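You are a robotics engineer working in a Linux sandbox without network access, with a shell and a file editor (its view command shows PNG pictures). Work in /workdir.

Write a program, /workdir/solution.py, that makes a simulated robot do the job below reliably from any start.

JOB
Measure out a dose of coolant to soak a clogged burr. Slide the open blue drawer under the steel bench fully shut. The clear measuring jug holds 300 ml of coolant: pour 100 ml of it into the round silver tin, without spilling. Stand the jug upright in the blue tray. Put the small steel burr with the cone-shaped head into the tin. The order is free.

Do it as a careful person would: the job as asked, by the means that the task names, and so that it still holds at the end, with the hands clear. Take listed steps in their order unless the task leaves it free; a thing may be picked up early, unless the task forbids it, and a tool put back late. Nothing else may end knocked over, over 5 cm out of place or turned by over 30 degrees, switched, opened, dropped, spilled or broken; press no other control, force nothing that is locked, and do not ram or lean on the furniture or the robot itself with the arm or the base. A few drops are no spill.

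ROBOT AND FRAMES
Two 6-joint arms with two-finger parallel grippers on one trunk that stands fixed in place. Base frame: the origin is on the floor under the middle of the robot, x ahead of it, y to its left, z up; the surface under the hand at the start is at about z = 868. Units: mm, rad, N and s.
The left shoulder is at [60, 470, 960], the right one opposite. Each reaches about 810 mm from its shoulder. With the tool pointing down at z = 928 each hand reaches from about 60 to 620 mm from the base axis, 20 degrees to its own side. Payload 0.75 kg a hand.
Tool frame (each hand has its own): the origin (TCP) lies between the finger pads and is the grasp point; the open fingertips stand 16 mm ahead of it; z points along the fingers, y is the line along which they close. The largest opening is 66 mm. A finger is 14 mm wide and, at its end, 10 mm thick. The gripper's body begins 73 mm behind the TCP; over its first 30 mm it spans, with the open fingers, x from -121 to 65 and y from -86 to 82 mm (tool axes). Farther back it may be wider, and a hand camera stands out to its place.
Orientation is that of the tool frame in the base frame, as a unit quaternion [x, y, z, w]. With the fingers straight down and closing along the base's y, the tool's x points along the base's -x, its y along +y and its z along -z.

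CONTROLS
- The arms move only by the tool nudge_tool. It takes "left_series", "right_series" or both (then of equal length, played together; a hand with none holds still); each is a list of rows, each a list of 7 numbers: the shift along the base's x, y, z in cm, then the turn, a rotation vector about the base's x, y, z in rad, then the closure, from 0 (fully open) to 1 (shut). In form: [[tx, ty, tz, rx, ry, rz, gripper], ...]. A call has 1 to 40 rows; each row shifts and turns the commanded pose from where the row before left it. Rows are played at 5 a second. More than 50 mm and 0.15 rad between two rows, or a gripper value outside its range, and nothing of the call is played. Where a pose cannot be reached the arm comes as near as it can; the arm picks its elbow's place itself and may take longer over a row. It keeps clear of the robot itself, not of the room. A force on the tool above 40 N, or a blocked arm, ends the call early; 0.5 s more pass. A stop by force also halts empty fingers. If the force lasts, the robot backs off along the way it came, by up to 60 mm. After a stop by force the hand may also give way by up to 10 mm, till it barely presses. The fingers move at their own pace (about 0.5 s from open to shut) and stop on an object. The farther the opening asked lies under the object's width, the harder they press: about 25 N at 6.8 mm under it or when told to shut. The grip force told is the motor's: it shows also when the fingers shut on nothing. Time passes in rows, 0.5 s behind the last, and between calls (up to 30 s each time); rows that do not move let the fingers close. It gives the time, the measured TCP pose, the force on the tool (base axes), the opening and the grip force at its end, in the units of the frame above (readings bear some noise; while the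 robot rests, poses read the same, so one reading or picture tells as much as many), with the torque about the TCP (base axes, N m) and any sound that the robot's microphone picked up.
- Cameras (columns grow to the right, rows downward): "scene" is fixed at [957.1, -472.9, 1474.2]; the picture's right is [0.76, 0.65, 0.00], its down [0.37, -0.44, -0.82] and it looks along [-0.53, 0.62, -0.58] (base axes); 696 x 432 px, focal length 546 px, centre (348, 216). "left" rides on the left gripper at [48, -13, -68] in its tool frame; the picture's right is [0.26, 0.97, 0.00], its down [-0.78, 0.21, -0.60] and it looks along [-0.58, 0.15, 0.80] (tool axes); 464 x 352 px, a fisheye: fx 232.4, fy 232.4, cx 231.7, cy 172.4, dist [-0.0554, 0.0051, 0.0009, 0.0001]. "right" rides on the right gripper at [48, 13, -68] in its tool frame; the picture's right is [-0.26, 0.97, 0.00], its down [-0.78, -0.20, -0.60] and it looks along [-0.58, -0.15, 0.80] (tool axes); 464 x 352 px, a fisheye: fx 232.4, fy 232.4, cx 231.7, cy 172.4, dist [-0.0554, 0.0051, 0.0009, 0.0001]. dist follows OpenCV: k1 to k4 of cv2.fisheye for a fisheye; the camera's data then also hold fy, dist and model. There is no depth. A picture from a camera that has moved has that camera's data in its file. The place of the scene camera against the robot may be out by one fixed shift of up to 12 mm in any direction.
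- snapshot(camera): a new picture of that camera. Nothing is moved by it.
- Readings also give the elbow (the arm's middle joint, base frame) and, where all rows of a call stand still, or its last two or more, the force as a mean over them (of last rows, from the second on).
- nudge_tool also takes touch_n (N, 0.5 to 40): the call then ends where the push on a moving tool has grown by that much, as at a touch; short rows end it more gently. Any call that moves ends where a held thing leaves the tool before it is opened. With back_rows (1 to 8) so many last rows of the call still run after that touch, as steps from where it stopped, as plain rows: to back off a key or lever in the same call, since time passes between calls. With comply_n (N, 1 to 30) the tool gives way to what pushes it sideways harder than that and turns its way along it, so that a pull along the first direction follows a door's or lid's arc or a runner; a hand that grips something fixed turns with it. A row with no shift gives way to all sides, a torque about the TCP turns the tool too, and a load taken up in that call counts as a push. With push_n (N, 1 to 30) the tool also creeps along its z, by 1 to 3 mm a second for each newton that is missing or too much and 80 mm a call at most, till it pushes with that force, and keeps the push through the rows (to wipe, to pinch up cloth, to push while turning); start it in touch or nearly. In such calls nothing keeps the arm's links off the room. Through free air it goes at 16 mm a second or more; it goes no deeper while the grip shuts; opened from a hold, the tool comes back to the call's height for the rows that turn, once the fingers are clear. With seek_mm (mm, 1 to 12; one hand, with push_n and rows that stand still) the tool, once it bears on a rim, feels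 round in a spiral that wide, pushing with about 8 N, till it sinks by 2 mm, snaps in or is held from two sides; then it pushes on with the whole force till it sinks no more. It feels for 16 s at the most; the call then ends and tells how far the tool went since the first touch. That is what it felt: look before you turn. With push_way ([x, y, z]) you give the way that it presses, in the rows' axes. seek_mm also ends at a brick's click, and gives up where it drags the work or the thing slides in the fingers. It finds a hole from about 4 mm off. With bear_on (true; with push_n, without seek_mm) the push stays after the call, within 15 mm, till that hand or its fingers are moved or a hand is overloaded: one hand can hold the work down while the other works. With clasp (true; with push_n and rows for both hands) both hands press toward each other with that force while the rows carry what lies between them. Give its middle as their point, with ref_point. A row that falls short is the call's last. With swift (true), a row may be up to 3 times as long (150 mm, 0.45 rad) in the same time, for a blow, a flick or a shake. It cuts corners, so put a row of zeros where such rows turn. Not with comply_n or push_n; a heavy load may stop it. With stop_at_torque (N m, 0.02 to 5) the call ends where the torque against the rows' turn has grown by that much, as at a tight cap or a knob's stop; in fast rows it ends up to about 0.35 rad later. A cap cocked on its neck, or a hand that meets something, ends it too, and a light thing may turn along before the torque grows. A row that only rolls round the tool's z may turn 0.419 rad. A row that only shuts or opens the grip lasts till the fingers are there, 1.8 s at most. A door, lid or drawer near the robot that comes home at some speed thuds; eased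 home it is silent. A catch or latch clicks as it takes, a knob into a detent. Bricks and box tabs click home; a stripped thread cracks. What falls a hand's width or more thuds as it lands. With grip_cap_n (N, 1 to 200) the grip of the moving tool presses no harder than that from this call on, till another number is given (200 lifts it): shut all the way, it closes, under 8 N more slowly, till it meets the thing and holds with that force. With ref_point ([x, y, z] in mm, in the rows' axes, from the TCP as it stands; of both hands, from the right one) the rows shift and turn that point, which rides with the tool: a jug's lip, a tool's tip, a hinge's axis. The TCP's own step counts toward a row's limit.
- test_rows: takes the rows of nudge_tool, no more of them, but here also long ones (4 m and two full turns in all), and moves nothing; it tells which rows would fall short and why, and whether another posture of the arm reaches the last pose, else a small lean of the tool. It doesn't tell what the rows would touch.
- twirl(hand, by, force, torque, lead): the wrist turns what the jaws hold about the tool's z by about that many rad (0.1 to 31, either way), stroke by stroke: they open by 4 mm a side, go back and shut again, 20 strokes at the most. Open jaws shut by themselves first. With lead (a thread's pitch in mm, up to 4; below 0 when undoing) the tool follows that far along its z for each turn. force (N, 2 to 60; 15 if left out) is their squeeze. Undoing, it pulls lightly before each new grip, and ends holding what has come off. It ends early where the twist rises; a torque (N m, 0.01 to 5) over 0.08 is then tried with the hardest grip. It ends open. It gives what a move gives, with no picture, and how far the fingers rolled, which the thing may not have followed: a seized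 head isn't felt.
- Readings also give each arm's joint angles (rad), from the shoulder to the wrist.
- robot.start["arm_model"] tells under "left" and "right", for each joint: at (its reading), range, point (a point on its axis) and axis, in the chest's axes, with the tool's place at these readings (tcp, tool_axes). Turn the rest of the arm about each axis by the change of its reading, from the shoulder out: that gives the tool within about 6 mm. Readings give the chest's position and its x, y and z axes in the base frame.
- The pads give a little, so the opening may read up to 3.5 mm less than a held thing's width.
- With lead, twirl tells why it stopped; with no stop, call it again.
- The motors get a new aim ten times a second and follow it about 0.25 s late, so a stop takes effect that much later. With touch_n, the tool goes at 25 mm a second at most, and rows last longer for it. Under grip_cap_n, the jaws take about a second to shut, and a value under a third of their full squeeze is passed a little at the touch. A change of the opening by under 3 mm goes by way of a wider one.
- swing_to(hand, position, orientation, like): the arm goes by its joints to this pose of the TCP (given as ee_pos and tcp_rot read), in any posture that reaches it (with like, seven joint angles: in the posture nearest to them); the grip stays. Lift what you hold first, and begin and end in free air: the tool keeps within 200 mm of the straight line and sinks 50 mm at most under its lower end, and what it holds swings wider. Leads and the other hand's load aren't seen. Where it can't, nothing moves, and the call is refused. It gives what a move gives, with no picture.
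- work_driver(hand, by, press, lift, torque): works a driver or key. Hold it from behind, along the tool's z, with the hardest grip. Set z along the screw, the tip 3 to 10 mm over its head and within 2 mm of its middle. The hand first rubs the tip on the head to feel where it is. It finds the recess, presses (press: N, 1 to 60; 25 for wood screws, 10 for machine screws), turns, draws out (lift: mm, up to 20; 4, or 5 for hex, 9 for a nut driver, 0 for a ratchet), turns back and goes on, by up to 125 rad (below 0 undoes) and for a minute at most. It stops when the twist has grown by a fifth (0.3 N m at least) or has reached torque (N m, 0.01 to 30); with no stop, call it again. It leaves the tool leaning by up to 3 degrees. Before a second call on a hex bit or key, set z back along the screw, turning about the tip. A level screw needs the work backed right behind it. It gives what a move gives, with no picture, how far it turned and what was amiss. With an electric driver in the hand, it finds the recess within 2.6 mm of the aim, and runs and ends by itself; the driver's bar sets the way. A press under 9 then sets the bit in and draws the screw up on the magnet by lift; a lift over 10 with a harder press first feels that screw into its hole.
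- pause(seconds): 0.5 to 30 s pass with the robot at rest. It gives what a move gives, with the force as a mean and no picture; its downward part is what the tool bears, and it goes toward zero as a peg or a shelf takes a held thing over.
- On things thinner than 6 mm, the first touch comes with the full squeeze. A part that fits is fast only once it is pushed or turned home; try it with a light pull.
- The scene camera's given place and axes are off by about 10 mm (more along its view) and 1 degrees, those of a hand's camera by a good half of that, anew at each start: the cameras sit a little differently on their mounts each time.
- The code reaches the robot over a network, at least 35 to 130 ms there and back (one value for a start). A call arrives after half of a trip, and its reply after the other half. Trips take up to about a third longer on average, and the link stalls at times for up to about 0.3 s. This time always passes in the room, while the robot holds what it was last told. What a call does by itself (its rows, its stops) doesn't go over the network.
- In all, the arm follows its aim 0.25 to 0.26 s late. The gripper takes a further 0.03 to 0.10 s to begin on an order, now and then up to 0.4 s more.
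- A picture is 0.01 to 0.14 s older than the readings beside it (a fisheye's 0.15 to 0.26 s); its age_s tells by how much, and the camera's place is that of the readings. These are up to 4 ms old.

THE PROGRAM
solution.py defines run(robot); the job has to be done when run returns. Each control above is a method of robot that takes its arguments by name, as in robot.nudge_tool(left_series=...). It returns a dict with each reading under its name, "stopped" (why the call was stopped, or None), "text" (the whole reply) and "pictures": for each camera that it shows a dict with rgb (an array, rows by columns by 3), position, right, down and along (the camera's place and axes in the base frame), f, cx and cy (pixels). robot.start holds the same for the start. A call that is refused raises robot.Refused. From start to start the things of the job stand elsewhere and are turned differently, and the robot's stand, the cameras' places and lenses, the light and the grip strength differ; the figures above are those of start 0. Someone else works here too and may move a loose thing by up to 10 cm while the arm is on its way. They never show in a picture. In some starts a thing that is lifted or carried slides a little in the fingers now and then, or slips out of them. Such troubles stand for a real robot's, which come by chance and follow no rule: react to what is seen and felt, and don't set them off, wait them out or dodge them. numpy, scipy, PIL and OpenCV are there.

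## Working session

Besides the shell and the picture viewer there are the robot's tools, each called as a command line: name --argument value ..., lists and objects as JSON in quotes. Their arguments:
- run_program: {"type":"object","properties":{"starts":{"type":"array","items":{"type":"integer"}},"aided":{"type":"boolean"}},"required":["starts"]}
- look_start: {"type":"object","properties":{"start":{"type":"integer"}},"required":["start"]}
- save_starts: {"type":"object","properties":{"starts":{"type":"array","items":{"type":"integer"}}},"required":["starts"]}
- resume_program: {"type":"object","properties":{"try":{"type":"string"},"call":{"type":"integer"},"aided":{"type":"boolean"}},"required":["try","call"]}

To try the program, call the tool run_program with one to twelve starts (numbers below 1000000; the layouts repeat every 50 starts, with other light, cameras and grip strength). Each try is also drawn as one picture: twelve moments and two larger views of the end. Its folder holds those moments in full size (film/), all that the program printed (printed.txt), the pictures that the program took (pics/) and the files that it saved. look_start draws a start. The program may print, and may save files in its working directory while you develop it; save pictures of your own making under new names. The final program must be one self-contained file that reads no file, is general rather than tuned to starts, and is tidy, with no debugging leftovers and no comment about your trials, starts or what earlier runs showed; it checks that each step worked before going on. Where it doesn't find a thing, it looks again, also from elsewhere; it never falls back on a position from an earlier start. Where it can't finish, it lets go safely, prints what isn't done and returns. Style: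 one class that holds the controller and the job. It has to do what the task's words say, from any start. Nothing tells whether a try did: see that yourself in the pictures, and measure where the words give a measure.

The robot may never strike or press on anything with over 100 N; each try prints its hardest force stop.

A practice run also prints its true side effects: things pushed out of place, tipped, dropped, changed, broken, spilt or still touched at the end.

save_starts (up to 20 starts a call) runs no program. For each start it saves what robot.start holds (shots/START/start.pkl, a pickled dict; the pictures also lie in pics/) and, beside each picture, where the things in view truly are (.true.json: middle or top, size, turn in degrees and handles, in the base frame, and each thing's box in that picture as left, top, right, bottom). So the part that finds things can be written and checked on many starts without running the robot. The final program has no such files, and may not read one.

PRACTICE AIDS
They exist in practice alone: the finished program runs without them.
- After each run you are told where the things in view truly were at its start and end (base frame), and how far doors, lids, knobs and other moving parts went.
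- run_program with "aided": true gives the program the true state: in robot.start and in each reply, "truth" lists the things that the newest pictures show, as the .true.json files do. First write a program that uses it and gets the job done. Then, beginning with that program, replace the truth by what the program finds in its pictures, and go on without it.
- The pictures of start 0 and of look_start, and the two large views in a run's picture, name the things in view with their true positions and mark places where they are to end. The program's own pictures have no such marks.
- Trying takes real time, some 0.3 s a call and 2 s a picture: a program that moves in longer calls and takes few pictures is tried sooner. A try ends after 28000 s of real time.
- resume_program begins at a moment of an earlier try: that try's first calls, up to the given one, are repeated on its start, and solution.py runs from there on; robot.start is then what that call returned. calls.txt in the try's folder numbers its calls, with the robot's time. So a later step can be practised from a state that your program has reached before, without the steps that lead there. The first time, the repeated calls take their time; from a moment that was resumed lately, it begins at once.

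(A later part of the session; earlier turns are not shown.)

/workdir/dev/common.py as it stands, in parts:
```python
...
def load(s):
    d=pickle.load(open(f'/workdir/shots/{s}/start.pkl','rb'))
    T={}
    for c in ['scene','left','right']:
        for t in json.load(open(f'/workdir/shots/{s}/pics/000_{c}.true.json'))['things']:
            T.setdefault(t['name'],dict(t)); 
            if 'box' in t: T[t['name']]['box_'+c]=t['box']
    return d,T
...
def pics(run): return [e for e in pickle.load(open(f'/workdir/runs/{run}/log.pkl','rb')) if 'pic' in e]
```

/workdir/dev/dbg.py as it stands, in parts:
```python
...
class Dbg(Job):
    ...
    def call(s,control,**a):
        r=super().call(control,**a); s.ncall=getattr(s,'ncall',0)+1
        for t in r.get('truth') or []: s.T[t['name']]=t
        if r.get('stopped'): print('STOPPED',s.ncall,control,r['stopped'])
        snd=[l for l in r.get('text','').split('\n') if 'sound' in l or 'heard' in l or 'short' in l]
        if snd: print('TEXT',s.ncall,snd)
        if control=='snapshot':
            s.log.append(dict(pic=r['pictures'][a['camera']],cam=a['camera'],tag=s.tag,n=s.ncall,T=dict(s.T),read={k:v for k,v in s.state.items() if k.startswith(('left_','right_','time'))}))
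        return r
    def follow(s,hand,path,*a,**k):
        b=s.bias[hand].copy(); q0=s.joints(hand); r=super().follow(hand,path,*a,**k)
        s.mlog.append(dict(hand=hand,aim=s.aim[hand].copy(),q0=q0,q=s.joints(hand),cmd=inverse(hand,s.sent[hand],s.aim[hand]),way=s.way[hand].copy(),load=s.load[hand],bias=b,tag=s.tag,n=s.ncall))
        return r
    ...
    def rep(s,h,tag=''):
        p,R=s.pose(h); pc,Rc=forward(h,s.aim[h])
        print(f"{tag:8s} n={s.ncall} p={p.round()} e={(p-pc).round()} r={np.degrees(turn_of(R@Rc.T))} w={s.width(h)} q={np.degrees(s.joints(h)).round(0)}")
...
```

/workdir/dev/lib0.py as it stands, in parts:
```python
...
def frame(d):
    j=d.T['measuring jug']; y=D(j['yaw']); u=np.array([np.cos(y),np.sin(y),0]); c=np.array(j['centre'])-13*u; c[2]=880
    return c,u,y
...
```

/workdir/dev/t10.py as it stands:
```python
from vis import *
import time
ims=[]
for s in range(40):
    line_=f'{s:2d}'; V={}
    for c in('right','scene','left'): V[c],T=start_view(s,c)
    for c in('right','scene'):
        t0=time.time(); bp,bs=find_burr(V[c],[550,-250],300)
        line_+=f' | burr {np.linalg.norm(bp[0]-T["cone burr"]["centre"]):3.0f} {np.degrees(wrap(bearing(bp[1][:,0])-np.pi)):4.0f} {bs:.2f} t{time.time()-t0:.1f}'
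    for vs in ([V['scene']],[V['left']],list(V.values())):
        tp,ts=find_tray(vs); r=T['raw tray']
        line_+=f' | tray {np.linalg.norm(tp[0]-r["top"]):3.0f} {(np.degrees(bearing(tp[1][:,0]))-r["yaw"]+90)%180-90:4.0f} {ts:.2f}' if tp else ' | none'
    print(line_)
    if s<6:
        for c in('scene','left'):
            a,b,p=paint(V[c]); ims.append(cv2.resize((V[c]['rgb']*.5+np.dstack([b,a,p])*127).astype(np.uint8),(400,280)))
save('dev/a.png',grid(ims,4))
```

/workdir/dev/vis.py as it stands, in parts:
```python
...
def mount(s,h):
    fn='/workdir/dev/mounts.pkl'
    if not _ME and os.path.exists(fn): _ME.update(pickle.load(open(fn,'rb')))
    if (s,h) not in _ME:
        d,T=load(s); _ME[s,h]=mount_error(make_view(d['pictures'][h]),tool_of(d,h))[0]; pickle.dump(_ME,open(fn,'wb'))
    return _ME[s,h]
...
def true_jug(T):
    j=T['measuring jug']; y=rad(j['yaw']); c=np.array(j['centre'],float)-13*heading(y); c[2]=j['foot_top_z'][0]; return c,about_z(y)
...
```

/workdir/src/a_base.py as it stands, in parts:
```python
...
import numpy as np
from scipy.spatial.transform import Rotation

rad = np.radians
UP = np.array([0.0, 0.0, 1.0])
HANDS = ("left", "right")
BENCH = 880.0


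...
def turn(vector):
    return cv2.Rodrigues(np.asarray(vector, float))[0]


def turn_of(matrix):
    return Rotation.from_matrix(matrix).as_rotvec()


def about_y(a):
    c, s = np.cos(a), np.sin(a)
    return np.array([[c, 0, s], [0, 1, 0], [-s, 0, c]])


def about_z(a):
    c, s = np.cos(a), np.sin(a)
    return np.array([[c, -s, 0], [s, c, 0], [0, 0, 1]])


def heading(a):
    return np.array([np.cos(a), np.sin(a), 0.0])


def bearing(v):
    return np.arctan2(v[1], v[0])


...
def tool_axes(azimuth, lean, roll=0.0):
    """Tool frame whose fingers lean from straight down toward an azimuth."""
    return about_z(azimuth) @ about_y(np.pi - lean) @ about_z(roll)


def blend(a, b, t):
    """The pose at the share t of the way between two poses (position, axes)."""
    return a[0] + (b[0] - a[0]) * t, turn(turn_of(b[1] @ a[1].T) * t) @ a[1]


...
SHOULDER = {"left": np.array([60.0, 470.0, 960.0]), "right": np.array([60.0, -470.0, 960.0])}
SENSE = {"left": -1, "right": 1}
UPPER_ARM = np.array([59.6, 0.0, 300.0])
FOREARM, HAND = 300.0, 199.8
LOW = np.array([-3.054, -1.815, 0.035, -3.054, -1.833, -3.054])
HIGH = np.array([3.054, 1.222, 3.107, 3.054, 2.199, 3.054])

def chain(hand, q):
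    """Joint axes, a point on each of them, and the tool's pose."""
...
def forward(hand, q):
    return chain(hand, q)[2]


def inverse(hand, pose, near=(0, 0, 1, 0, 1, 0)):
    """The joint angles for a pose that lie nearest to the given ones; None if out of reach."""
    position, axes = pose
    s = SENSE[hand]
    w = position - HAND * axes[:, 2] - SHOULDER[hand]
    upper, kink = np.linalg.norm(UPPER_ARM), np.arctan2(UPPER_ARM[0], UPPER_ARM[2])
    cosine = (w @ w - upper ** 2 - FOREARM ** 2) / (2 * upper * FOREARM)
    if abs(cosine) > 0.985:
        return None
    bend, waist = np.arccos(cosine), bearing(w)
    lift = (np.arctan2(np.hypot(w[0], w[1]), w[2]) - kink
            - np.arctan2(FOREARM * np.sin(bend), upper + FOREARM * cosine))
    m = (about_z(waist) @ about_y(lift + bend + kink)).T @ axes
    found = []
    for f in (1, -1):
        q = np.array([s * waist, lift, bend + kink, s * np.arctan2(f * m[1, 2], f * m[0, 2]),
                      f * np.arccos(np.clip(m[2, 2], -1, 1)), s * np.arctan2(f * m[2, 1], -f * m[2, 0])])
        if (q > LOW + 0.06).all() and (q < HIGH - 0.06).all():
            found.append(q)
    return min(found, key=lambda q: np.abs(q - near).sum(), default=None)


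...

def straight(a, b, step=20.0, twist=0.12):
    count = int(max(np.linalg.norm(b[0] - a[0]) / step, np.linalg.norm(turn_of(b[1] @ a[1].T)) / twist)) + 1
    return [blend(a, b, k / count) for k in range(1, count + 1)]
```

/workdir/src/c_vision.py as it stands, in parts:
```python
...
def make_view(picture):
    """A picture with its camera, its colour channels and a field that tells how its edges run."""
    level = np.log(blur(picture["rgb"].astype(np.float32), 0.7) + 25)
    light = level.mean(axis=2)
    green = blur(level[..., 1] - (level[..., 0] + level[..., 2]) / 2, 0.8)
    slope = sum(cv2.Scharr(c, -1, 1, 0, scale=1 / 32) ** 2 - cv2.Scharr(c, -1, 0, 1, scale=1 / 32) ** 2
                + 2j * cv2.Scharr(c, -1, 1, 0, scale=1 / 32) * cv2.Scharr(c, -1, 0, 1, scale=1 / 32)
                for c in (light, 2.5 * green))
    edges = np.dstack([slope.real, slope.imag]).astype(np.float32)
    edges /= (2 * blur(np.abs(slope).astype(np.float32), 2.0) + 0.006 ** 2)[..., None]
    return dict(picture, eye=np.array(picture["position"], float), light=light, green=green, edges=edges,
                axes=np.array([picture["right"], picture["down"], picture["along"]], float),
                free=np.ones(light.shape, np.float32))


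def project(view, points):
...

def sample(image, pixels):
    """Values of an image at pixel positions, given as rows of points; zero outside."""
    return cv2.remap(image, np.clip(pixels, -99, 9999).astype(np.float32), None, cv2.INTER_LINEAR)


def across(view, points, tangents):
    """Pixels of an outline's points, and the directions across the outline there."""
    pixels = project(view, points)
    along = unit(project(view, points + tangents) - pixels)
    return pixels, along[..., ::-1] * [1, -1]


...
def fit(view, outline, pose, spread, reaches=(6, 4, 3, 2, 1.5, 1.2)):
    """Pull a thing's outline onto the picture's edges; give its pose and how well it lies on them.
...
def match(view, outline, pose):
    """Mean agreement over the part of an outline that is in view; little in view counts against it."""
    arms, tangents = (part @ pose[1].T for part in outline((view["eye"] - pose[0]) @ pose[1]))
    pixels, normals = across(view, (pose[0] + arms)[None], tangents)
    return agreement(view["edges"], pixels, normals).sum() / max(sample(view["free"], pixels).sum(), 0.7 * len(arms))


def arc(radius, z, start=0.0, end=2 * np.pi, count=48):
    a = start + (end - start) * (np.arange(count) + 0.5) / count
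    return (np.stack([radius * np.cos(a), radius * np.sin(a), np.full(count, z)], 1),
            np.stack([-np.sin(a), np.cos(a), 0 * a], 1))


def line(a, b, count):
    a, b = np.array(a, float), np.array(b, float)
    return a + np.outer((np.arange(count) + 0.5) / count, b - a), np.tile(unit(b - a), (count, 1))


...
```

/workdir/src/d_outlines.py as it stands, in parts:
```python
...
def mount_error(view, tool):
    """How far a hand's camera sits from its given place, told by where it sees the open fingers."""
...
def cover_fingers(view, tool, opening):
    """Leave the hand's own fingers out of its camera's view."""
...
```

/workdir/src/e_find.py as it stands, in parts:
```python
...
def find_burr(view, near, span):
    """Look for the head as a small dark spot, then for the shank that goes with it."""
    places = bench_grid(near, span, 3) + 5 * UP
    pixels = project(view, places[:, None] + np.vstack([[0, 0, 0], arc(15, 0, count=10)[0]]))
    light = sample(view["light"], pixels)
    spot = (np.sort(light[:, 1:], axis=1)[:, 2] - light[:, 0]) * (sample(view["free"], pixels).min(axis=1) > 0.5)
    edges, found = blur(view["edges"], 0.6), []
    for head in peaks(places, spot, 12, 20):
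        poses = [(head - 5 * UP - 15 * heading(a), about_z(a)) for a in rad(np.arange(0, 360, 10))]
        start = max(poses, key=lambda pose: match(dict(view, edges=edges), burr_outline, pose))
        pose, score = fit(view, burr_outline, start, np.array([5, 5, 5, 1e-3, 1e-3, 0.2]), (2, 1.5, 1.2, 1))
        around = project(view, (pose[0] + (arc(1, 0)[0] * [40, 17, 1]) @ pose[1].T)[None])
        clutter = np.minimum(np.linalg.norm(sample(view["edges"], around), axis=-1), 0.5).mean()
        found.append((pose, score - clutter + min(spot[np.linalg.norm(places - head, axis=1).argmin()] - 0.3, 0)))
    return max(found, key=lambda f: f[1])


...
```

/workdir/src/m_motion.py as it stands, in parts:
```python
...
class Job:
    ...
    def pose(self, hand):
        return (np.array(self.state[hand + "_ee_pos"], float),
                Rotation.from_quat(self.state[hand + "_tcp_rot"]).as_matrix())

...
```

View /workdir/dev/a.png

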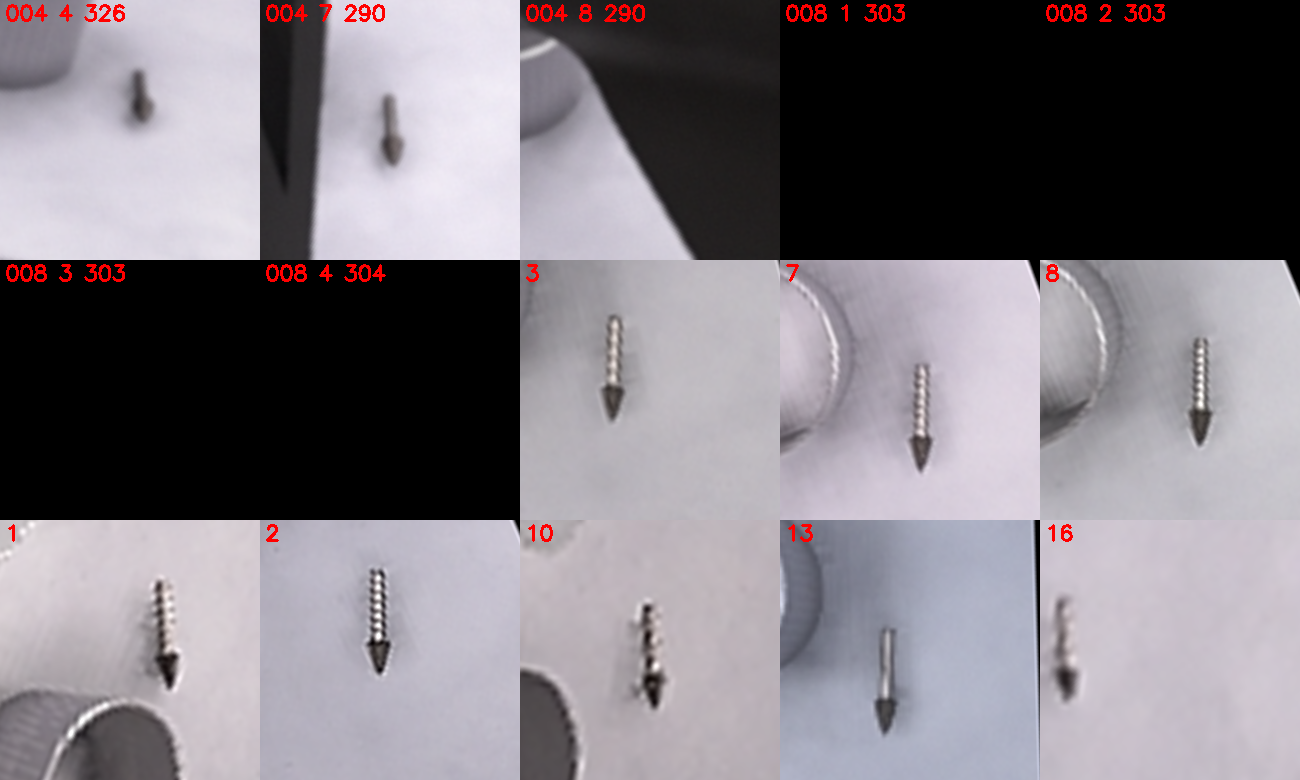

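```bash
cd /workdir && python - <<'E'
s=open('src/c_vision.py').read()
a=s.index('def sample'); b=s.index('def across')
s=s[:a]+'''def sample(image, pixels):
    """Values of an image at pixel positions; zero outside it."""
    row = np.clip(pixels, -99, 9999).astype(np.float32).reshape(1, -1, 2)
    parts = [cv2.remap(image, row[:, k:k + 30000], None, cv2.INTER_LINEAR) for k in range(0, row.shape[1], 30000)]
    return np.hstack(parts).reshape(pixels.shape[:-1] + image.shape[2:])


'''+s[b:]
s=s.replace("(pose[0] + arms)[None]","pose[0] + arms")
open('src/c_vision.py','w').write(s)
s=open('src/e_find.py').read()
s=s.replace("project(view, (pose[0] + (arc(1, 0)[0] * [40, 17, 1]) @ pose[1].T)[None])","project(view, pose[0] + (arc(1, 0)[0] * [40, 17, 1]) @ pose[1].T)")
open('src/e_find.py','w').write(s)
E
time python dev/t10.py
```

```text
 0 | burr 346  -89 0.30 t0.8 | burr  20    1 0.75 t0.7 | tray  17    3 1.00 | tray  42   -3 0.69 | tray  25   -6 0.88
 1 | burr 356   11 0.59 t0.8 | burr 363   12 0.62 t0.7 | tray  20    1 0.90 | tray  14    4 0.83 | tray   8    4 0.96
 2 | burr 283   11 0.63 t0.5 | burr  16    3 0.54 t0.4 | tray  20    2 0.98 | tray  78    2 0.83 | tray  12    2 0.98
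 3 | burr 171  -87 0.30 t0.7 | burr 352   90 0.52 t0.6 | tray  27   -2 0.98 | tray  20    4 0.23 | tray  22    1 0.97
 4 | burr  19    3 0.63 t0.5 | burr 337   10 0.57 t0.4 | tray  13    0 0.95 | tray  38    3 0.65 | tray  13    0 0.85
 5 | burr 157  -83 0.59 t0.4 | burr 248  -90 0.46 t0.4 | tray  13    1 0.98 | tray  32    1 0.86 | tray  13    1 0.99
 6 | burr  38 -178 0.42 t0.8 | burr  74 -172 0.54 t0.6 | tray  46    0 0.99 | tray  58    0 0.74 | tray  51    0 0.98
 7 | burr  18    3 0.47 t0.7 | burr  14   -4 0.55 t0.4 | tray  15   -1 0.93 | tray  17   -4 0.76 | tray   6   -1 0.95
 8 | burr  22    7 0.48 t0.5 | burr  16   -3 0.58 t0.4 | tray   8    0 0.98 | tray  78    0 0.59 | tray   9    0 0.85
 9 | burr  34  178 0.49 t0.5 | burr 155 -134 0.62 t0.4 | tray  31    1 0.98 | tray  36    1 0.58 | tray  31   -2 0.86
10 | burr 323   10 0.62 t0.7 | burr 340   10 0.61 t0.6 | tray  11    1 0.97 | tray  20    1 0.72 | tray  11    1 0.95
11 | burr 292   12 0.62 t0.5 | burr 374  -89 0.35 t0.7 | tray  22    2 0.97 | tray  47    2 0.50 | tray  20    2 0.93
12 | burr 274   11 0.51 t0.7 | burr 341 -169 0.53 t0.6 | tray  12    0 0.96 | tray  30    3 0.72 | tray  15    0 0.85
13 | burr  29    6 0.47 t0.5 | burr 354  -91 0.58 t0.5 | tray  26    1 1.00 | tray  96   -8 1.00 | tray  29   -8 0.84
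14 | burr 386   10 0.57 t0.4 | burr   9   -3 0.58 t0.4 | tray   6   -1 0.98 | tray  18   -4 0.54 | tray   6   -1 0.96
15 | burr  22 -179 0.53 t0.4 | burr 135 -111 0.46 t0.4 | tray  46    0 0.98 | tray  29    0 0.61 | tray  46    0 0.95
16 | burr 296   11 0.60 t0.5 | burr 330   10 0.60 t0.4 | tray  41    0 0.87 | tray  43    3 0.49 | tray  41   -3 0.80
17 | burr 347   10 0.64 t0.7 | burr 369 -169 0.73 t0.6 | tray  18    0 0.97 | tray   6    3 0.73 | tray   9    0 0.92
18 | burr 322   11 0.66 t0.7 | burr 357   10 0.63 t0.6 | tray  30    1 0.92 | tray  13    1 0.43 | tray  28    1 0.84
19 | burr 397    2 0.56 t0.4 | burr 345   10 0.56 t0.4 | tray  13   -1 0.96 | tray  64    8 0.35 | tray  13   -1 0.75
20 | burr  17    1 0.54 t0.5 | burr 390   90 0.60 t0.5 | tray  33    1 0.89 | tray  62   -2 0.59 | tray  10    1 0.82
21 | burr 325   10 0.64 t0.6 | burr 361   12 0.61 t0.5 | tray   6    1 0.96 | tray  39   -2 0.99 | tray  10    1 0.93
22 | burr  20    2 0.40 t0.5 | burr 158 -136 0.58 t0.6 | tray  11   -1 0.99 | tray  96   -4 0.89 | tray   6    2 0.95
23 | burr 353   11 0.62 t0.5 | burr  15   -3 0.58 t0.5 | tray  36   -1 1.00 | tray  17   -4 0.61 | tray  26   -4 0.99
24 | burr  26    3 0.43 t0.4 | burr 356  -89 0.50 t0.6 | tray  39    3 1.00 | tray  54   -3 0.94 | tray  11    0 0.95
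25 | burr 176   99 0.43 t0.7 | burr 276 -153 0.39 t0.6 | tray  15    2 0.98 | tray  18    5 0.61 | tray  15    2 0.91
26 | burr  31    1 0.54 t0.5 | burr 132   44 0.54 t0.4 | tray  36    0 0.98 | tray  21    0 0.78 | tray  31   -3 0.87
27 | burr 343    3 0.54 t0.5 | burr  16   -3 0.59 t0.4 | tray  20    1 0.95 | tray  16    1 0.46 | tray  20    1 0.86
28 | burr  22   -0 0.52 t0.7 | burr 271  -74 0.43 t0.6 | tray   7    1 0.99 | tray  24    1 0.85 | tray  14   -2 0.89
29 | burr  47    2 0.53 t0.6 | burr  19    2 0.61 t0.5 | tray   7    2 0.97 | tray  18    5 0.59 | tray   9    2 0.92
30 | burr  10 -172 0.43 t0.5 | burr 368 -170 0.61 t0.4 | tray  39    1 0.97 | tray 169   85 0.54 | tray  29    1 0.88
31 | burr 287   11 0.57 t0.6 | burr   5    2 0.50 t0.7 | tray  15    0 0.96 | tray  29    3 0.76 | tray  20    0 0.98
32 | burr 339   11 0.54 t0.7 | burr 340   10 0.78 t0.4 | tray  20    0 0.99 | tray  15    0 0.63 | tray  20    0 0.97
33 | burr 274    9 0.64 t0.8 | burr 376   91 0.51 t0.7 | tray  37    0 0.99 | tray  63    3 0.76 | tray  37    0 0.77
34 | burr 286   11 0.60 t1.1 | burr 246   90 0.52 t0.7 | tray  36   -1 0.99 | tray  38    2 0.35 | tray  26   -1 0.95
35 | burr 248   10 0.65 t0.6 | burr 376 -170 0.58 t0.4 | tray  23    0 0.94 | tray  40   -3 0.75 | tray  27   -3 0.87
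36 | burr 276   12 0.58 t0.6 | burr 299  -90 0.57 t0.4 | tray  12    0 0.98 | tray  92   -3 0.94 | tray  11    0 0.97
37 | burr  36    5 0.55 t0.8 | burr 373  -89 0.65 t0.7 | tray  41    1 0.99 | tray  15    1 0.76 | tray  31   -2 0.99
38 | burr 294   12 0.54 t0.7 | burr 355   91 0.60 t0.7 | tray  18   -1 0.96 | tray  34   -4 0.60 | tray  18   -1 0.84
39 | burr 331    4 0.61 t0.6 | burr 422   90 0.45 t0.4 | tray  36   -1 0.96 | tray  28    2 0.83 | tray  29   -1 0.93
real	1m18.434s
user	1m14.641s
sys	0m2.792s
```

```bash
cd /workdir
python - <<'E'
s=open('/workdir/src/a_base.py').read()
a=s.index('def inverse'); b=s.index('def straight')
s=s[:a]+'''def inverse(hand, pose):
    """Joint angles for a pose, with the elbow up and the wrist bent down; None if there are none."""
    position, axes = pose
    s = SENSE[hand]
    w = position - HAND * axes[:, 2] - SHOULDER[hand]
    upper, kink = np.linalg.norm(UPPER_ARM), np.arctan2(UPPER_ARM[0], UPPER_ARM[2])
    cosine = (w @ w - upper ** 2 - FOREARM ** 2) / (2 * upper * FOREARM)
    if abs(cosine) > 1:
        return None
    bend, waist = np.arccos(cosine), bearing(w)
    lift = (np.arctan2(np.hypot(w[0], w[1]), w[2]) - kink
            - np.arctan2(FOREARM * np.sin(bend), upper + FOREARM * cosine))
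    m = (about_z(waist) @ about_y(lift + bend + kink)).T @ axes
    q = np.array([s * waist, lift, bend + kink, s * np.arctan2(m[1, 2], m[0, 2]),
                  np.arccos(np.clip(m[2, 2], -1, 1)), s * np.arctan2(m[2, 1], -m[2, 0])])
    return q if leeway(q) > 0 else None


def leeway(q):
    """The least angle that any joint has left, or -1 for a pose out of reach."""
    return -1.0 if q is None else np.minimum(q - LOW, HIGH - q).min()


def trace(hand, poses, q):
    """Joint angles along closely spaced poses, or None where the arm cannot follow them smoothly."""
    path = []
    for pose in poses:
        before, q = q, inverse(hand, pose)
        if q is None or np.abs(q - before).max() > 0.7:
            return None
        path.append(q)
    return path


def joint_line(a, b):
    return list(np.linspace(a, b, int(np.abs(b - a).max() / 0.08) + 2)[1:])


'''+s[b:]
s=s.replace('''LOW = np.array([-3.054, -1.815, 0.035, -3.054, -1.833, -3.054])
HIGH = np.array([3.054, 1.222, 3.107, 3.054, 2.199, 3.054])''','''LOW = rad([-80, -70, 24, -150, 9, -170])        # the working range, inside the joints' own
HIGH = rad([110, 66, 150, 150, 122, 170])''')
s=s.replace('''def blend(a, b, t):''','''def compose(a, b):
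    """The pose b, given in the frame of the pose a, in the base frame. A pose is (position, axes)."""
    return a[0] + a[1] @ b[0], a[1] @ b[1]


def invert(a):
    return -a[0] @ a[1], a[1].T


def shifted(pose, by):
    return pose[0] + by, pose[1]


def blend(a, b, t):''').replace('''"""The pose at the share t of the way between two poses (position, axes)."""''','''"""The pose at the share t of the way between two poses."""''')
open('/workdir/src/a_base.py','w').write(s)
E
cat > src/b_shapes.py <<'E'


# ---------------------------------------------------------------- room to move, reckoned with balls (x, y, z, radius)

FINGER = np.array([[3, 2, 12, 4], [3, 5, 2, 7], [3, 8, -12, 11], [3, 11, -30, 16], [15, 13, -54, 16], [-9, 13, -54, 16]])
GRIPPER = np.array([*([3, y, -94, 32] for y in (-62, -31, 0, 31, 62)), [56, 0, -80, 22], [-85, 0, -118, 42],
                    [0, 0, -140, 45], [0, 0, -185, 45]])
JUG_BALLS = np.array([[0, 0, 40, 52], [0, 0, 100, 60], [-60, 0, 135, 14], [94, 0, 30, 12],
                      *([38 * np.cos(a), 38 * np.sin(a), 11, 11] for a in np.arange(8) * np.pi / 4)])


def placed(balls, pose):
    return np.column_stack([pose[0] + balls[:, :3] @ pose[1].T, balls[:, 3]])


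def arm_balls(hand, q, opening):
    _, points, tool = chain(hand, q)
    finger = FINGER + [0, opening / 2, 0, 0]
    links = np.vstack([np.linspace(points[0], points[2], 5)[2:], np.linspace(points[2], points[3], 6)[1:]])
    return np.vstack([placed(np.vstack([finger, finger * [1, -1, 1, 1], GRIPPER]), tool),
                      np.column_stack([links, np.full(len(links), 45)])])


def gap(balls, *beyond):
    """The least gap between balls and a solid, from how far their middles lie beyond its faces."""
    beyond = np.array(beyond)
    return (np.linalg.norm(np.maximum(beyond, 0), axis=0) + np.minimum(beyond.max(axis=0), 0) - balls[:, 3]).min()


def gap_to(balls, name, pose):
    x, y, z = ((balls[:, :3] - pose[0]) @ pose[1]).T
    if name == "tin":
        return gap(balls, np.hypot(x, y) - 45, z - 50)
    if name == "tray":
        return gap(balls, np.abs(x) - 200, np.abs(y) - 125, z - 40)
    if name == "jug":
        return min(gap(balls, np.hypot(x, y) - 48 - 0.085 * z, z - 145), gap(balls, np.abs(x - 13) - 87, np.abs(y) - 12, z - 145))
    return gap(balls, -x, z)
E
cat > src/m_motion.py <<'E'


class Job:
    """The controller of the two arms and their cameras, and the steps of the job."""

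    def __init__(self, robot):
        self.robot = robot
        self.state = dict(robot.start)
        self.grip = dict.fromkeys(HANDS, 0.0)
        self.aim = {h: self.joints(h) for h in HANDS}       # where the joints are meant to be
        self.sent = {h: self.pose(h) for h in HANDS}        # the pose last commanded
        self.bias = {h: np.zeros(6) for h in HANDS}         # learnt remainder of the joints' lag
        self.way = {h: np.zeros(6) for h in HANDS}          # direction in which each joint last moved
        self.held = dict.fromkeys(HANDS)                    # pose of the jug in the tool frame
        self.weight = dict.fromkeys(HANDS, 0.0)             # what a hand bears of the jug, in N
        self.mount = dict.fromkeys(HANDS)                   # error of a hand camera's given place
        self.camera = {h: compose(invert(self.pose(h)), (view["eye"], view["axes"].T))
                       for h in HANDS for view in [make_view(robot.start["pictures"][h])]}
        self.where = {"bench": (np.array([280.0, 0, BENCH]), np.eye(3))}

    # ------------------------------------------------------------ moving the soft arms

    def call(self, control, **arguments):
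        reply = getattr(self.robot, control)(**arguments)
        self.state.update(reply)
        return reply

    def joints(self, hand):
        return np.delete(self.state[hand + "_joint angles"], 2)

    def pose(self, hand):
        return (np.array(self.state[hand + "_ee_pos"], float),
                Rotation.from_quat(self.state[hand + "_tcp_rot"]).as_matrix())

    def width(self, hand):
        return self.state[hand + "_grip_width"]

    def lag(self, hand, q, way):
        """How far each joint's command has to lead, against friction and the weight of a load."""
        lines, points, tool = chain(hand, q)
        reach = np.linalg.norm((points[3] - points[0])[:2]) / 500
        friction = rad([0.15, 0.25 + 0.9 * reach, 0.5, 0.3, 0.35, 0.1])
        sag = rad([0, -1.1 * reach, 0, 0, 0, 0])
        if self.held[hand] is not None:
            jug = compose(tool, self.held[hand])
            torque = np.sum(np.cross(jug[0] + 40 * jug[1][:, 2] - points, -self.weight[hand] * UP) * lines, axis=1)
            sag = sag - torque / 1000 / [100, 200, 100, 25, 30, 15]
        return sag + friction * way

    def play(self, hand, poses, **options):
        """Send commanded poses as rows; tell why the arm did not get there, if it did not."""
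        rows = []
        for pose in poses:
            for step in straight(self.sent[hand], pose, 45, 0.14):
                shift, twist = step[0] - self.sent[hand][0], turn_of(step[1] @ self.sent[hand][1].T)
                rows.append([*(shift / 10).tolist(), *twist.tolist(), self.grip[hand]])
                self.sent[hand] = step
        for first in range(0, len(rows), 40):
            reply = self.call("nudge_tool", **{hand + "_series": rows[first:first + 40]}, **options)
            if reply["stopped"] or "out of reach" in reply["text"]:
                return reply["stopped"] or "out of reach"
        return None

    def follow(self, hand, path, speed=100.0, learn=True):
        """Lead the joints through a list of angles, at a speed of the tool in mm/s."""
        start = self.joints(hand)
        knots = np.array([self.aim[hand], *path])
        poses = [forward(hand, q) for q in knots]
        length = np.cumsum([0] + [max(np.linalg.norm(b[0] - a[0]), 220 * np.abs(v - u).max(), 1e-3)
                                  for a, b, u, v in zip(poses, poses[1:], knots, knots[1:])])
        count = int(length[-1] / (0.2 * speed) * 1.25) + 1
        t = np.linspace(0, 1, count + 1)
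        eased = length[-1] * (t - 0.1 * np.sin(2 * np.pi * t))
        dense = np.array([np.interp(eased, length, column) for column in knots.T]).T
        way, commands = self.way[hand], []
        for before, q in zip([start, *dense[1:]], dense[1:]):
            way = np.clip(way + (q - before) / rad(0.2), -1, 1)
            commands.append(q + self.bias[hand] + self.lag(hand, q, way))
        stopped = self.play(hand, [forward(hand, q) for q in commands])
        self.aim[hand], self.way[hand] = knots[-1], way
        if stopped:
            self.resync(hand)
        elif learn:
            self.bias[hand] = self.bias[hand] + np.clip(knots[-1] - self.joints(hand), -0.03, 0.03)
        return stopped

    def settle(self, hand, tolerance=2.0, rounds=4):
        """Work off what the joints still lack of their aim."""
        for _ in range(rounds):
            (position, axes), (wanted, wanted_axes) = self.pose(hand), forward(hand, self.aim[hand])
            if max(np.linalg.norm(position - wanted), 120 * np.linalg.norm(turn_of(axes @ wanted_axes.T))) < tolerance:
                return
            self.follow(hand, [self.aim[hand]])

    def resync(self, hand):
        """Put the robot's commanded pose in step with ours, where the arm now stands."""
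        self.aim[hand], self.bias[hand], self.way[hand] = self.joints(hand), np.zeros(6), np.zeros(6)
        command = self.aim[hand] + self.lag(hand, self.aim[hand], self.way[hand])
        self.sent[hand] = position, axes = forward(hand, command)
        self.call("swing_to", hand=hand, position=position.tolist(),
                  orientation=Rotation.from_matrix(axes).as_quat().tolist(), like=np.insert(command, 2, 0).tolist())

    def move(self, hand, pose, speed=100.0, learn=True):
        """Move the tool along a straight line."""
        path = trace(hand, straight(forward(hand, self.aim[hand]), pose), self.aim[hand])
        if path is None:
            raise RuntimeError("a pose is out of the arm's reach")
        return self.follow(hand, path, speed, learn)

    def set_grip(self, hand, opening, **options):
        self.grip[hand] = float(np.clip(1 - opening / 66, 0, 1))
        self.play(hand, [self.sent[hand]] * 2, **options)

    # ------------------------------------------------------------ finding a free way

    def balls(self, hand, q, opening=None):
        balls = arm_balls(hand, q, self.width(hand) if opening is None else opening)
        if self.held[hand] is None:
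            return balls
        return np.vstack([balls, placed(JUG_BALLS, compose(forward(hand, q), self.held[hand]))])

    def clearance(self, hand, q, ignore=(), opening=None):
        """The least gap that an arm and its load leave to the things, the furniture and the other arm."""
        balls = self.balls(hand, q, opening)
        gaps = [gap_to(balls, name, pose) for name, pose in self.where.items() if name not in (*ignore, "burr")]
        gaps.append(gap(balls, balls[:, 0] - PLATE[0], balls[:, 2] - PLATE[1]))
        if "arm" not in ignore:
            other = self.balls(OTHER[hand], self.aim[OTHER[hand]])
            gaps.append((cdist(balls[:, :3], other[:, :3]) - balls[:, 3:] - other[:, 3]).min() - 25)
        return min(gaps)

    def route(self, hand, goal):
        """A free path of the joints to a goal, over the things if need be; None if there is none."""
        start = self.aim[hand]
        room = min(30, self.clearance(hand, start) - 3, self.clearance(hand, goal) - 3)

        def raised(q, rise):
            position, axes = forward(hand, q)
            lifts = (inverse(hand, (position + rise * (UP - inward * heading(SENSE[hand] * q[0])), axes))
                     for inward in (0, 0.5, 1))
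            return next((lift for lift in lifts if lift is not None), q - [0, rise / 500, 0, 0, 0, 0])

        def upright(q):
            return self.held[hand] is None or compose(forward(hand, q), self.held[hand])[1][2, 2] > np.cos(rad(50))

        for rise in (0, 40, 90, 150, 220):
            a, b = raised(start, rise), raised(goal, rise)
            ways = [joint_line(a, b)]
            if self.held[hand] is not None:
                ways.insert(0, trace(hand, straight(forward(hand, a), forward(hand, b)), a))
            for way in filter(None, ways):
                path = joint_line(start, a) + way + joint_line(b, goal)
                if all(self.clearance(hand, q) > room and upright(q) for q in path):
                    return path
        return None

    def travel(self, hand, goal):
        """Go to these joint angles through free air."""
        for _ in range(3):
            path = self.route(hand, goal)
            if path is None:
                break
            if not self.follow(hand, path, 200 if self.held[hand] is None else 90):
                return
        raise RuntimeError(f"the {hand} arm found no free way")

    # ------------------------------------------------------------ looking

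    def look(self, camera):
        """A new view; that of a hand is put right for its camera's mount and has the fingers left out."""
        return self.mend(camera, make_view(self.call("snapshot", camera=camera)["pictures"][camera]))

    def mend(self, camera, view):
        if camera in HANDS:
            tool = compose((view["eye"], view["axes"].T), invert(self.camera[camera]))
            if self.mount[camera] is None and self.width(camera) > 65:
                error, score = mount_error(view, tool)
                self.mount[camera] = error if score > 0.75 else None
            if self.mount[camera] is not None:
                view["eye"] = view["eye"] + self.mount[camera] @ view["axes"]
            cover_fingers(view, tool, self.width(camera))
        return view

    def lookout(self, hand, target, azimuth, elevation, distance, rolls=range(0, 360, 20)):
        """Joint angles from which a hand's camera sees a point so, clear of its fingers; None if there are none."""
        along = np.cos(elevation) * heading(azimuth) - np.sin(elevation) * UP
        right = heading(azimuth - np.pi / 2)
        axes = np.column_stack([right, np.cross(along, right), along])
        poses = (compose((target - distance * along, axes @ about_z(rad(roll)) @ turn([-0.25, 0, 0])),
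                         invert(self.camera[hand])) for roll in rolls)
        choices = [q for q in (inverse(hand, pose) for pose in poses) if leeway(q) > 0.04]
        choices.sort(key=lambda q: np.abs(q - self.aim[hand]).sum() - 6 * min(leeway(q), 0.3))
        return next((q for q in choices if self.clearance(hand, q) > 30), None)
E
python - <<'E'
s=open('/workdir/src/a_base.py').read()
s=s.replace('from scipy.spatial.transform','from scipy.spatial.distance import cdist\nfrom scipy.spatial.transform').replace('BENCH = 880.0\n','OTHER = {"left": "right", "right": "left"}\nBENCH = 880.0\nPLATE = (175.0, 835.0)      # front edge and top of the plate that the arms stand on\n')
open('/workdir/src/a_base.py','w').write(s)
s=open('/workdir/src/c_vision.py').read()
s=s.replace('''    return dict(picture, eye=np.array(picture["position"], float), light=light, green=green, edges=edges,
                axes=np.array([picture["right"], picture["down"], picture["along"]], float),
                free=np.ones(light.shape, np.float32))''','''    free = np.ones(light.shape, np.float32)
    if picture.get("model") == "fisheye":
        row, column = np.indices(light.shape)
        free[np.hypot(column - picture["cx"], row - picture["cy"]) > 0.97 * picture["f"]] = 0
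    axes = Rotation.from_matrix([picture["right"], picture["down"], picture["along"]]).as_matrix()
    return dict(picture, eye=np.array(picture["position"], float), axes=axes, light=light, green=green,
                edges=edges, free=free)''')
open('/workdir/src/c_vision.py','w').write(s)
s=open('/workdir/dev/dbg.py').read()
s=s.replace("load=s.load[hand]","load=(s.held[hand],s.weight[hand])").replace("inverse(hand,s.sent[hand],s.aim[hand])","inverse(hand,s.sent[hand])")
s=s.replace("n=s.ncall,T=dict(s.T),","n=s.ncall,T=dict(s.T),mount=dict(s.mount),way={h:w.copy() for h,w in s.way.items()},held=dict(s.held),where=dict(s.where),")
open('/workdir/dev/dbg.py','w').write(s)
E
cat > dev/build.sh <<'E'
#!/bin/sh
# usage: build.sh [dev files...]  -> solution.py
cd /workdir; cat $(ls src/[a-y]_*.py) "$@" > solution.py; python -m py_compile solution.py && wc -l solution.py
E
chmod +x dev/build.sh
cat > dev/p3.py <<'E'
def experiment(d):
    rng=np.random.default_rng(0)
    for h in HANDS: d.resync(h); d.mend(h,make_view(d.robot.start['pictures'][h])); print(h,d.mount[h])
    c,y=d.true_jug(); tin=np.array(d.T['offcut tin']['centre'],float)-25*UP
    d.where['jug']=(c,about_z(y)); d.where['tin']=(tin,np.eye(3)); r=d.T['raw tray']; d.where['tray']=(np.array(r['top'])-4*UP,about_z(rad(r['yaw'])))
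    d.travel('left',inverse('left',(np.array([330,420,1120.]),tool_axes(0,rad(20)))))
    mid=(c+tin)/2+40*UP
    for h,n in (('right',22),('left',12)):
        k=0
        while k<n:
            q=d.lookout(h,mid,bearing(mid-SHOULDER[h])+rng.uniform(-1.5,1.5),rad(rng.uniform(30,75)),rng.uniform(200,330 if h=='right' else 420),[rng.uniform(0,360)])
            if q is None or d.route(h,q) is None: continue
            d.travel(h,q); d.rep(h,str(k)); d.look(h); k+=1
        if h=='right': d.travel(h,inverse(h,(np.array([330,-480,1120.]),tool_axes(0,rad(20)))))
E
dev/build.sh dev/dbg.py dev/p3.py
```

```text
719 solution.py
```

run_program --starts '[25,26]' --aided true

```text
start 25: the program ran to its end; ended at 237 s after 80 calls; force stops 0; side effects: none; picture: runs/012_start25/film.png
truly, at the start (base frame, mm): left bench drawer middle [491.0, 200.0, 780.0], slid to 60.0 (shut 0.0, open 360.0); measuring jug middle [489.0, -60.0, 952.0], turned 155.0 degrees; offcut tin middle [515.0, -230.0, 905.0], turned 170.0 degrees; raw tray top [566.0, 292.0, 884.0], turned 130.0 degrees; cone burr middle [513.0, -300.0, 885.0], turned -90.0 degrees; hex key middle [440.0, 70.0, 751.0], turned -90.0 degrees; blue parts tray middle [566.0, 292.0, 900.0], turned 130.0 degrees
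truly, at the end (base frame, mm): left bench drawer middle [491.0, 200.0, 780.0], slid to 60.0 (shut 0.0, open 360.0); measuring jug middle [489.0, -60.0, 952.0], turned 155.0 degrees; offcut tin middle [515.0, -230.0, 905.0], turned 170.0 degrees; raw tray top [566.0, 292.0, 884.0], turned 130.0 degrees; cone burr middle [513.0, -300.0, 885.0], turned -90.0 degrees; hex key middle [440.0, 70.0, 751.0], turned -90.0 degrees; index card middle [715.0, -220.0, 881.0], turned -96.0 degrees; right bench drawer middle [550.0, -660.0, 780.0], slid to 0.0 (shut 0.0, open 360.0)
truly, parts that move: left bench drawer slides from 0 (shut) to 360 (open) mm: 60 at the start, 60 to 60 on the way, 60 at the end; right bench drawer slides from 0 (shut) to 360 (open) mm: 0 at the start, 0 to 0 on the way, 0 at the end
 0.3  0.1 -0. ] w=65.9 q=[  54.    2.  107.  -52.   41. -134.]
12       n=31 p=[ 338. -193. 1020.] e=[0. 1. 1.] r=[ 0.5 -0.  -0.2] w=65.9 q=[  64.  -11.  142. -115.   45.  -81.]
13       n=34 p=[ 504. -270. 1064.] e=[-2. -1. -2.] r=[-0.5 -0.3  0.6] w=65.9 q=[  8.  30.  58.  46. 101.  13.]
14       n=36 p=[ 406. -194. 1100.] e=[0. 1. 0.] r=[ 0.7  0.5 -0.3] w=65.9 q=[ 41. -12. 108.  -9.  36. 164.]
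15       n=39 p=[ 396.  -86. 1126.] e=[-1. -0.  1.] r=[ 0.4 -0.2 -0.5] w=65.9 q=[  66.   28.   50.  -50.   98. -120.]
16       n=42 p=[ 358. -253. 1051.] e=[-0. -1. -0.] r=[ 0.  -0.4 -0.2] w=65.9 q=[ 29. -27. 144. 116.  15.  21.]
17       n=45 p=[ 393. -144. 1059.] e=[4. 2. 7.] r=[ 1.4 -1.3 -0.4] w=65.9 q=[  62.    1.  108.  -63.   51. -122.]
18       n=47 p=[ 460. -318. 1047.] e=[-0.  1. -1.] r=[-0.5 -0.3  0.7] w=65.9 q=[  6.   3.  96.  36.  71. -89.]
19       n=49 p=[ 566. -342. 1028.] e=[ 0. -1. -1.] r=[-0.   0.1  0.4] w=65.9 q=[ -7.  45.  57.  74. 104.  80.]
20       n=51 p=[ 364. -180. 1117.] e=[-1. -1. -1.] r=[ 0.6  0.1 -0.5] w=65.9 q=[46. -2. 84. -5. 77. 42.]
21       n=53 p=[ 331. -110. 1073.] e=[-1.  1.  1.] r=[ 0.2  0.1 -0.3] w=65.9 q=[ 74.  23.  73. -54. 100. -26.]
0        n=56 p=[ 394.  -12. 1167.] e=[ 0. -1. -2.] r=[ 0.2  0.  -0.4] w=66.0 q=[ 51.  18.  59.  17.  56. 109.]
1        n=58 p=[ 462.    7. 1078.] e=[-1. -1. -2.] r=[ 0.3  0.4 -0.2] w=66.0 q=[ 41.  20.  80.  54.  34. 107.]
2        n=60 p=[ 472.  101. 1107.] e=[1. 1. 0.] r=[ 0.1 -0.5  0.3] w=66.0 q=[ 33.   7.  93.  54.  32. 156.]
3        n=63 p=[ 339. -104. 1031.] e=[ 0.  2. -1.] r=[-0.2  0.4  0.3] w=66.0 q=[ 81.  49.  43. -72.  76. -80.]
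4        n=65 p=[ 329.   50. 1123.] e=[ 1. -1.  2.] r=[ 0.4 -0.  -0.2] w=66.0 q=[ 64.   7.  77. -19.  65. -19.]
5        n=67 p=[ 510.   66. 1081.] e=[ 2.  0. -0.] r=[0.1 0.4 0.5] w=66.0 q=[25. 49. 28. 61. 90. 33.]
6        n=69 p=[ 364.  -13. 1186.] e=[-3.  1. -3.] r=[ 0.5 -0.5 -0.6] w=66.0 q=[ 60.  11.  67.  -8.  49. 156.]
7        n=71 p=[ 298. -118. 1122.] e=[ 1.  1. -3.] r=[-0.3  0.6  0. ] w=66.0 q=[ 78.  37.  38. -38.  69. 153.]
8        n=73 p=[ 484.   17. 1088.] e=[-1. -2. -2.] r=[ 0.5 -0.5 -0.8] w=66.0 q=[33. 35. 51. 55. 69. 63.]
9        n=75 p=[ 363.    4. 1160.] e=[1. 2. 1.] r=[ 0.1  0.4 -0.3] w=66.0 q=[ 57.   5.  82.  -1.  34. 144.]
10       n=77 p=[ 477.   86. 1143.] e=[ 1.  0. -4.] r=[1.1 0.3 1. ] w=66.0 q=[26. 35. 39. 52. 89. 42.]
11       n=79 p=[ 343. -104. 1045.] e=[-3. -1. -7.] r=[ 0.5  0.6 -0.2] w=66.0 q=[ 71.  41.  39. -25.  69.  77.]

start 26: the program ran to its end; ended at 232 s after 80 calls; force stops 0; side effects: none; picture: runs/012_start26/film.png
truly, at the start (base frame, mm): left bench drawer middle [491.0, 200.0, 780.0], slid to 60.0 (shut 0.0, open 360.0); measuring jug middle [535.0, -41.0, 952.0], turned 99.0 degrees; offcut tin middle [537.0, -210.0, 905.0], turned -149.0 degrees; raw tray top [676.0, 290.0, 884.0], turned -96.0 degrees; cone burr middle [513.0, -300.0, 885.0], turned -90.0 degrees; hex key middle [440.0, 70.0, 751.0], turned -90.0 degrees
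truly, at the end (base frame, mm): left bench drawer middle [491.0, 200.0, 780.0], slid to 60.0 (shut 0.0, open 360.0); measuring jug middle [535.0, -41.0, 952.0], turned 99.0 degrees; offcut tin middle [537.0, -210.0, 905.0], turned -149.0 degrees; raw tray top [676.0, 290.0, 884.0], turned -96.0 degrees; cone burr middle [513.0, -300.0, 885.0], turned -90.0 degrees; spanner middle [550.0, 180.0, 754.0], turned 6.0 degrees; blue parts tray middle [676.0, 290.0, 900.0], turned -96.0 degrees; right bench drawer middle [550.0, -660.0, 780.0], slid to 0.0 (shut 0.0, open 360.0)
truly, parts that move: left bench drawer slides from 0 (shut) to 360 (open) mm: 60 at the start, 60 to 60 on the way, 60 at the end; right bench drawer slides from 0 (shut) to 360 (open) mm: 0 at the start, 0 to 0 on the way, 0 at the end
 -0.1] w=66.1 q=[  52.    7.  100.  -51.   41. -136.]
12       n=31 p=[ 370. -178. 1023.] e=[ 2. -1.  2.] r=[-0.  -0.2 -0.6] w=66.1 q=[  59.   -6.  136. -117.   42.  -81.]
13       n=34 p=[ 532. -251. 1066.] e=[-2.  1. -1.] r=[-0.5 -0.3  0.3] w=66.1 q=[  9.  38.  43.  47. 104.  19.]
14       n=36 p=[ 437. -177. 1102.] e=[1. 2. 1.] r=[ 0.4  0.6 -0.3] w=66.1 q=[ 40.  -5. 101.  -8.  37. 162.]
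15       n=39 p=[ 426.  -70. 1127.] e=[-0.  0.  2.] r=[ 0.9 -0.5 -0.2] w=66.1 q=[  64.   38.   33.  -51.  101. -126.]
16       n=42 p=[ 389. -235. 1049.] e=[ 1. -0. -4.] r=[-0.4  0.  -0. ] w=66.1 q=[ 29. -19. 138. 123.  15.  14.]
17       n=45 p=[ 421. -129. 1065.] e=[ 2.  1. 11.] r=[ 1.1 -1.6 -0.3] w=66.1 q=[  59.    5.  101.  -62.   50. -126.]
18       n=47 p=[ 486. -304. 1046.] e=[-1. -1. -2.] r=[-0.7 -0.1  0.4] w=66.1 q=[  7.   8.  89.  36.  71. -86.]
19       n=49 p=[ 597. -324. 1029.] e=[ 1.  1. -2.] r=[-0.4  0.4 -0.3] w=66.1 q=[ -5.  52.  43.  76. 103.  88.]
20       n=51 p=[ 392. -161. 1114.] e=[-1. -0. -3.] r=[ 0.4  0.4 -0.1] w=66.1 q=[45.  5. 76. -4. 78. 41.]
21       n=53 p=[ 358.  -95. 1073.] e=[-2. -1.  1.] r=[ 0.6  0.2 -0.4] w=66.1 q=[ 71.  28.  65. -54. 100. -30.]
0        n=56 p=[ 417.    0. 1169.] e=[1. 1. 0.] r=[-0.  -0.1 -0.3] w=66.0 q=[ 48.  19.  58.  16.  56. 109.]
1        n=58 p=[ 482.   22. 1079.] e=[-2.  0. -0.] r=[ 0.3 -0.2  0. ] w=66.0 q=[ 39.  20.  80.  54.  33. 108.]
2        n=60 p=[ 492.  114. 1105.] e=[ 3.  0. -3.] r=[ 0.3 -0.1 -0. ] w=66.0 q=[ 31.   8.  91.  53.  33. 157.]
3        n=63 p=[ 364.  -98. 1035.] e=[-3.  1.  2.] r=[-0.9  0.5  0.3] w=66.0 q=[ 78.  52.  39. -71.  77. -81.]
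4        n=65 p=[ 352.   58. 1122.] e=[ 1. -2.  0.] r=[ 0.3  0.1 -0.2] w=66.0 q=[ 61.   8.  76. -19.  65. -19.]
5        n=67 p=[ 388.   -4. 1189.] e=[-1.  1.  1.] r=[-0.8  0.   0.3] w=66.0 q=[ 57.  12.  65.  -8.  49. 158.]
6        n=69 p=[ 323. -111. 1123.] e=[-1.  1. -1.] r=[0.5 0.2 0.6] w=66.0 q=[ 76.  39.  33. -39.  72. 151.]
7        n=71 p=[ 511.   37. 1083.] e=[ 5.  3. -6.] r=[0.2 0.1 0.8] w=66.0 q=[30. 36. 51. 55. 67. 64.]
8        n=73 p=[ 382.   13. 1160.] e=[-2.  2.  2.] r=[-0.3 -0.3 -0. ] w=66.0 q=[ 55.   6.  82.  -3.  33. 146.]
9        n=75 p=[ 493.  102. 1147.] e=[-2.  0.  2.] r=[-0.  -0.3 -0.6] w=66.0 q=[24. 36. 36. 54. 90. 42.]
10       n=77 p=[ 371.  -95. 1049.] e=[-2. -1. -2.] r=[-0.5  0.3  0.2] w=66.0 q=[ 68.  42.  37. -25.  69.  77.]
11       n=79 p=[ 394.   43. 1102.] e=[ 1. -3.  2.] r=[-0.2 -0.7 -0.9] w=66.0 q=[44.  4. 98. 55. 28. 52.]
```

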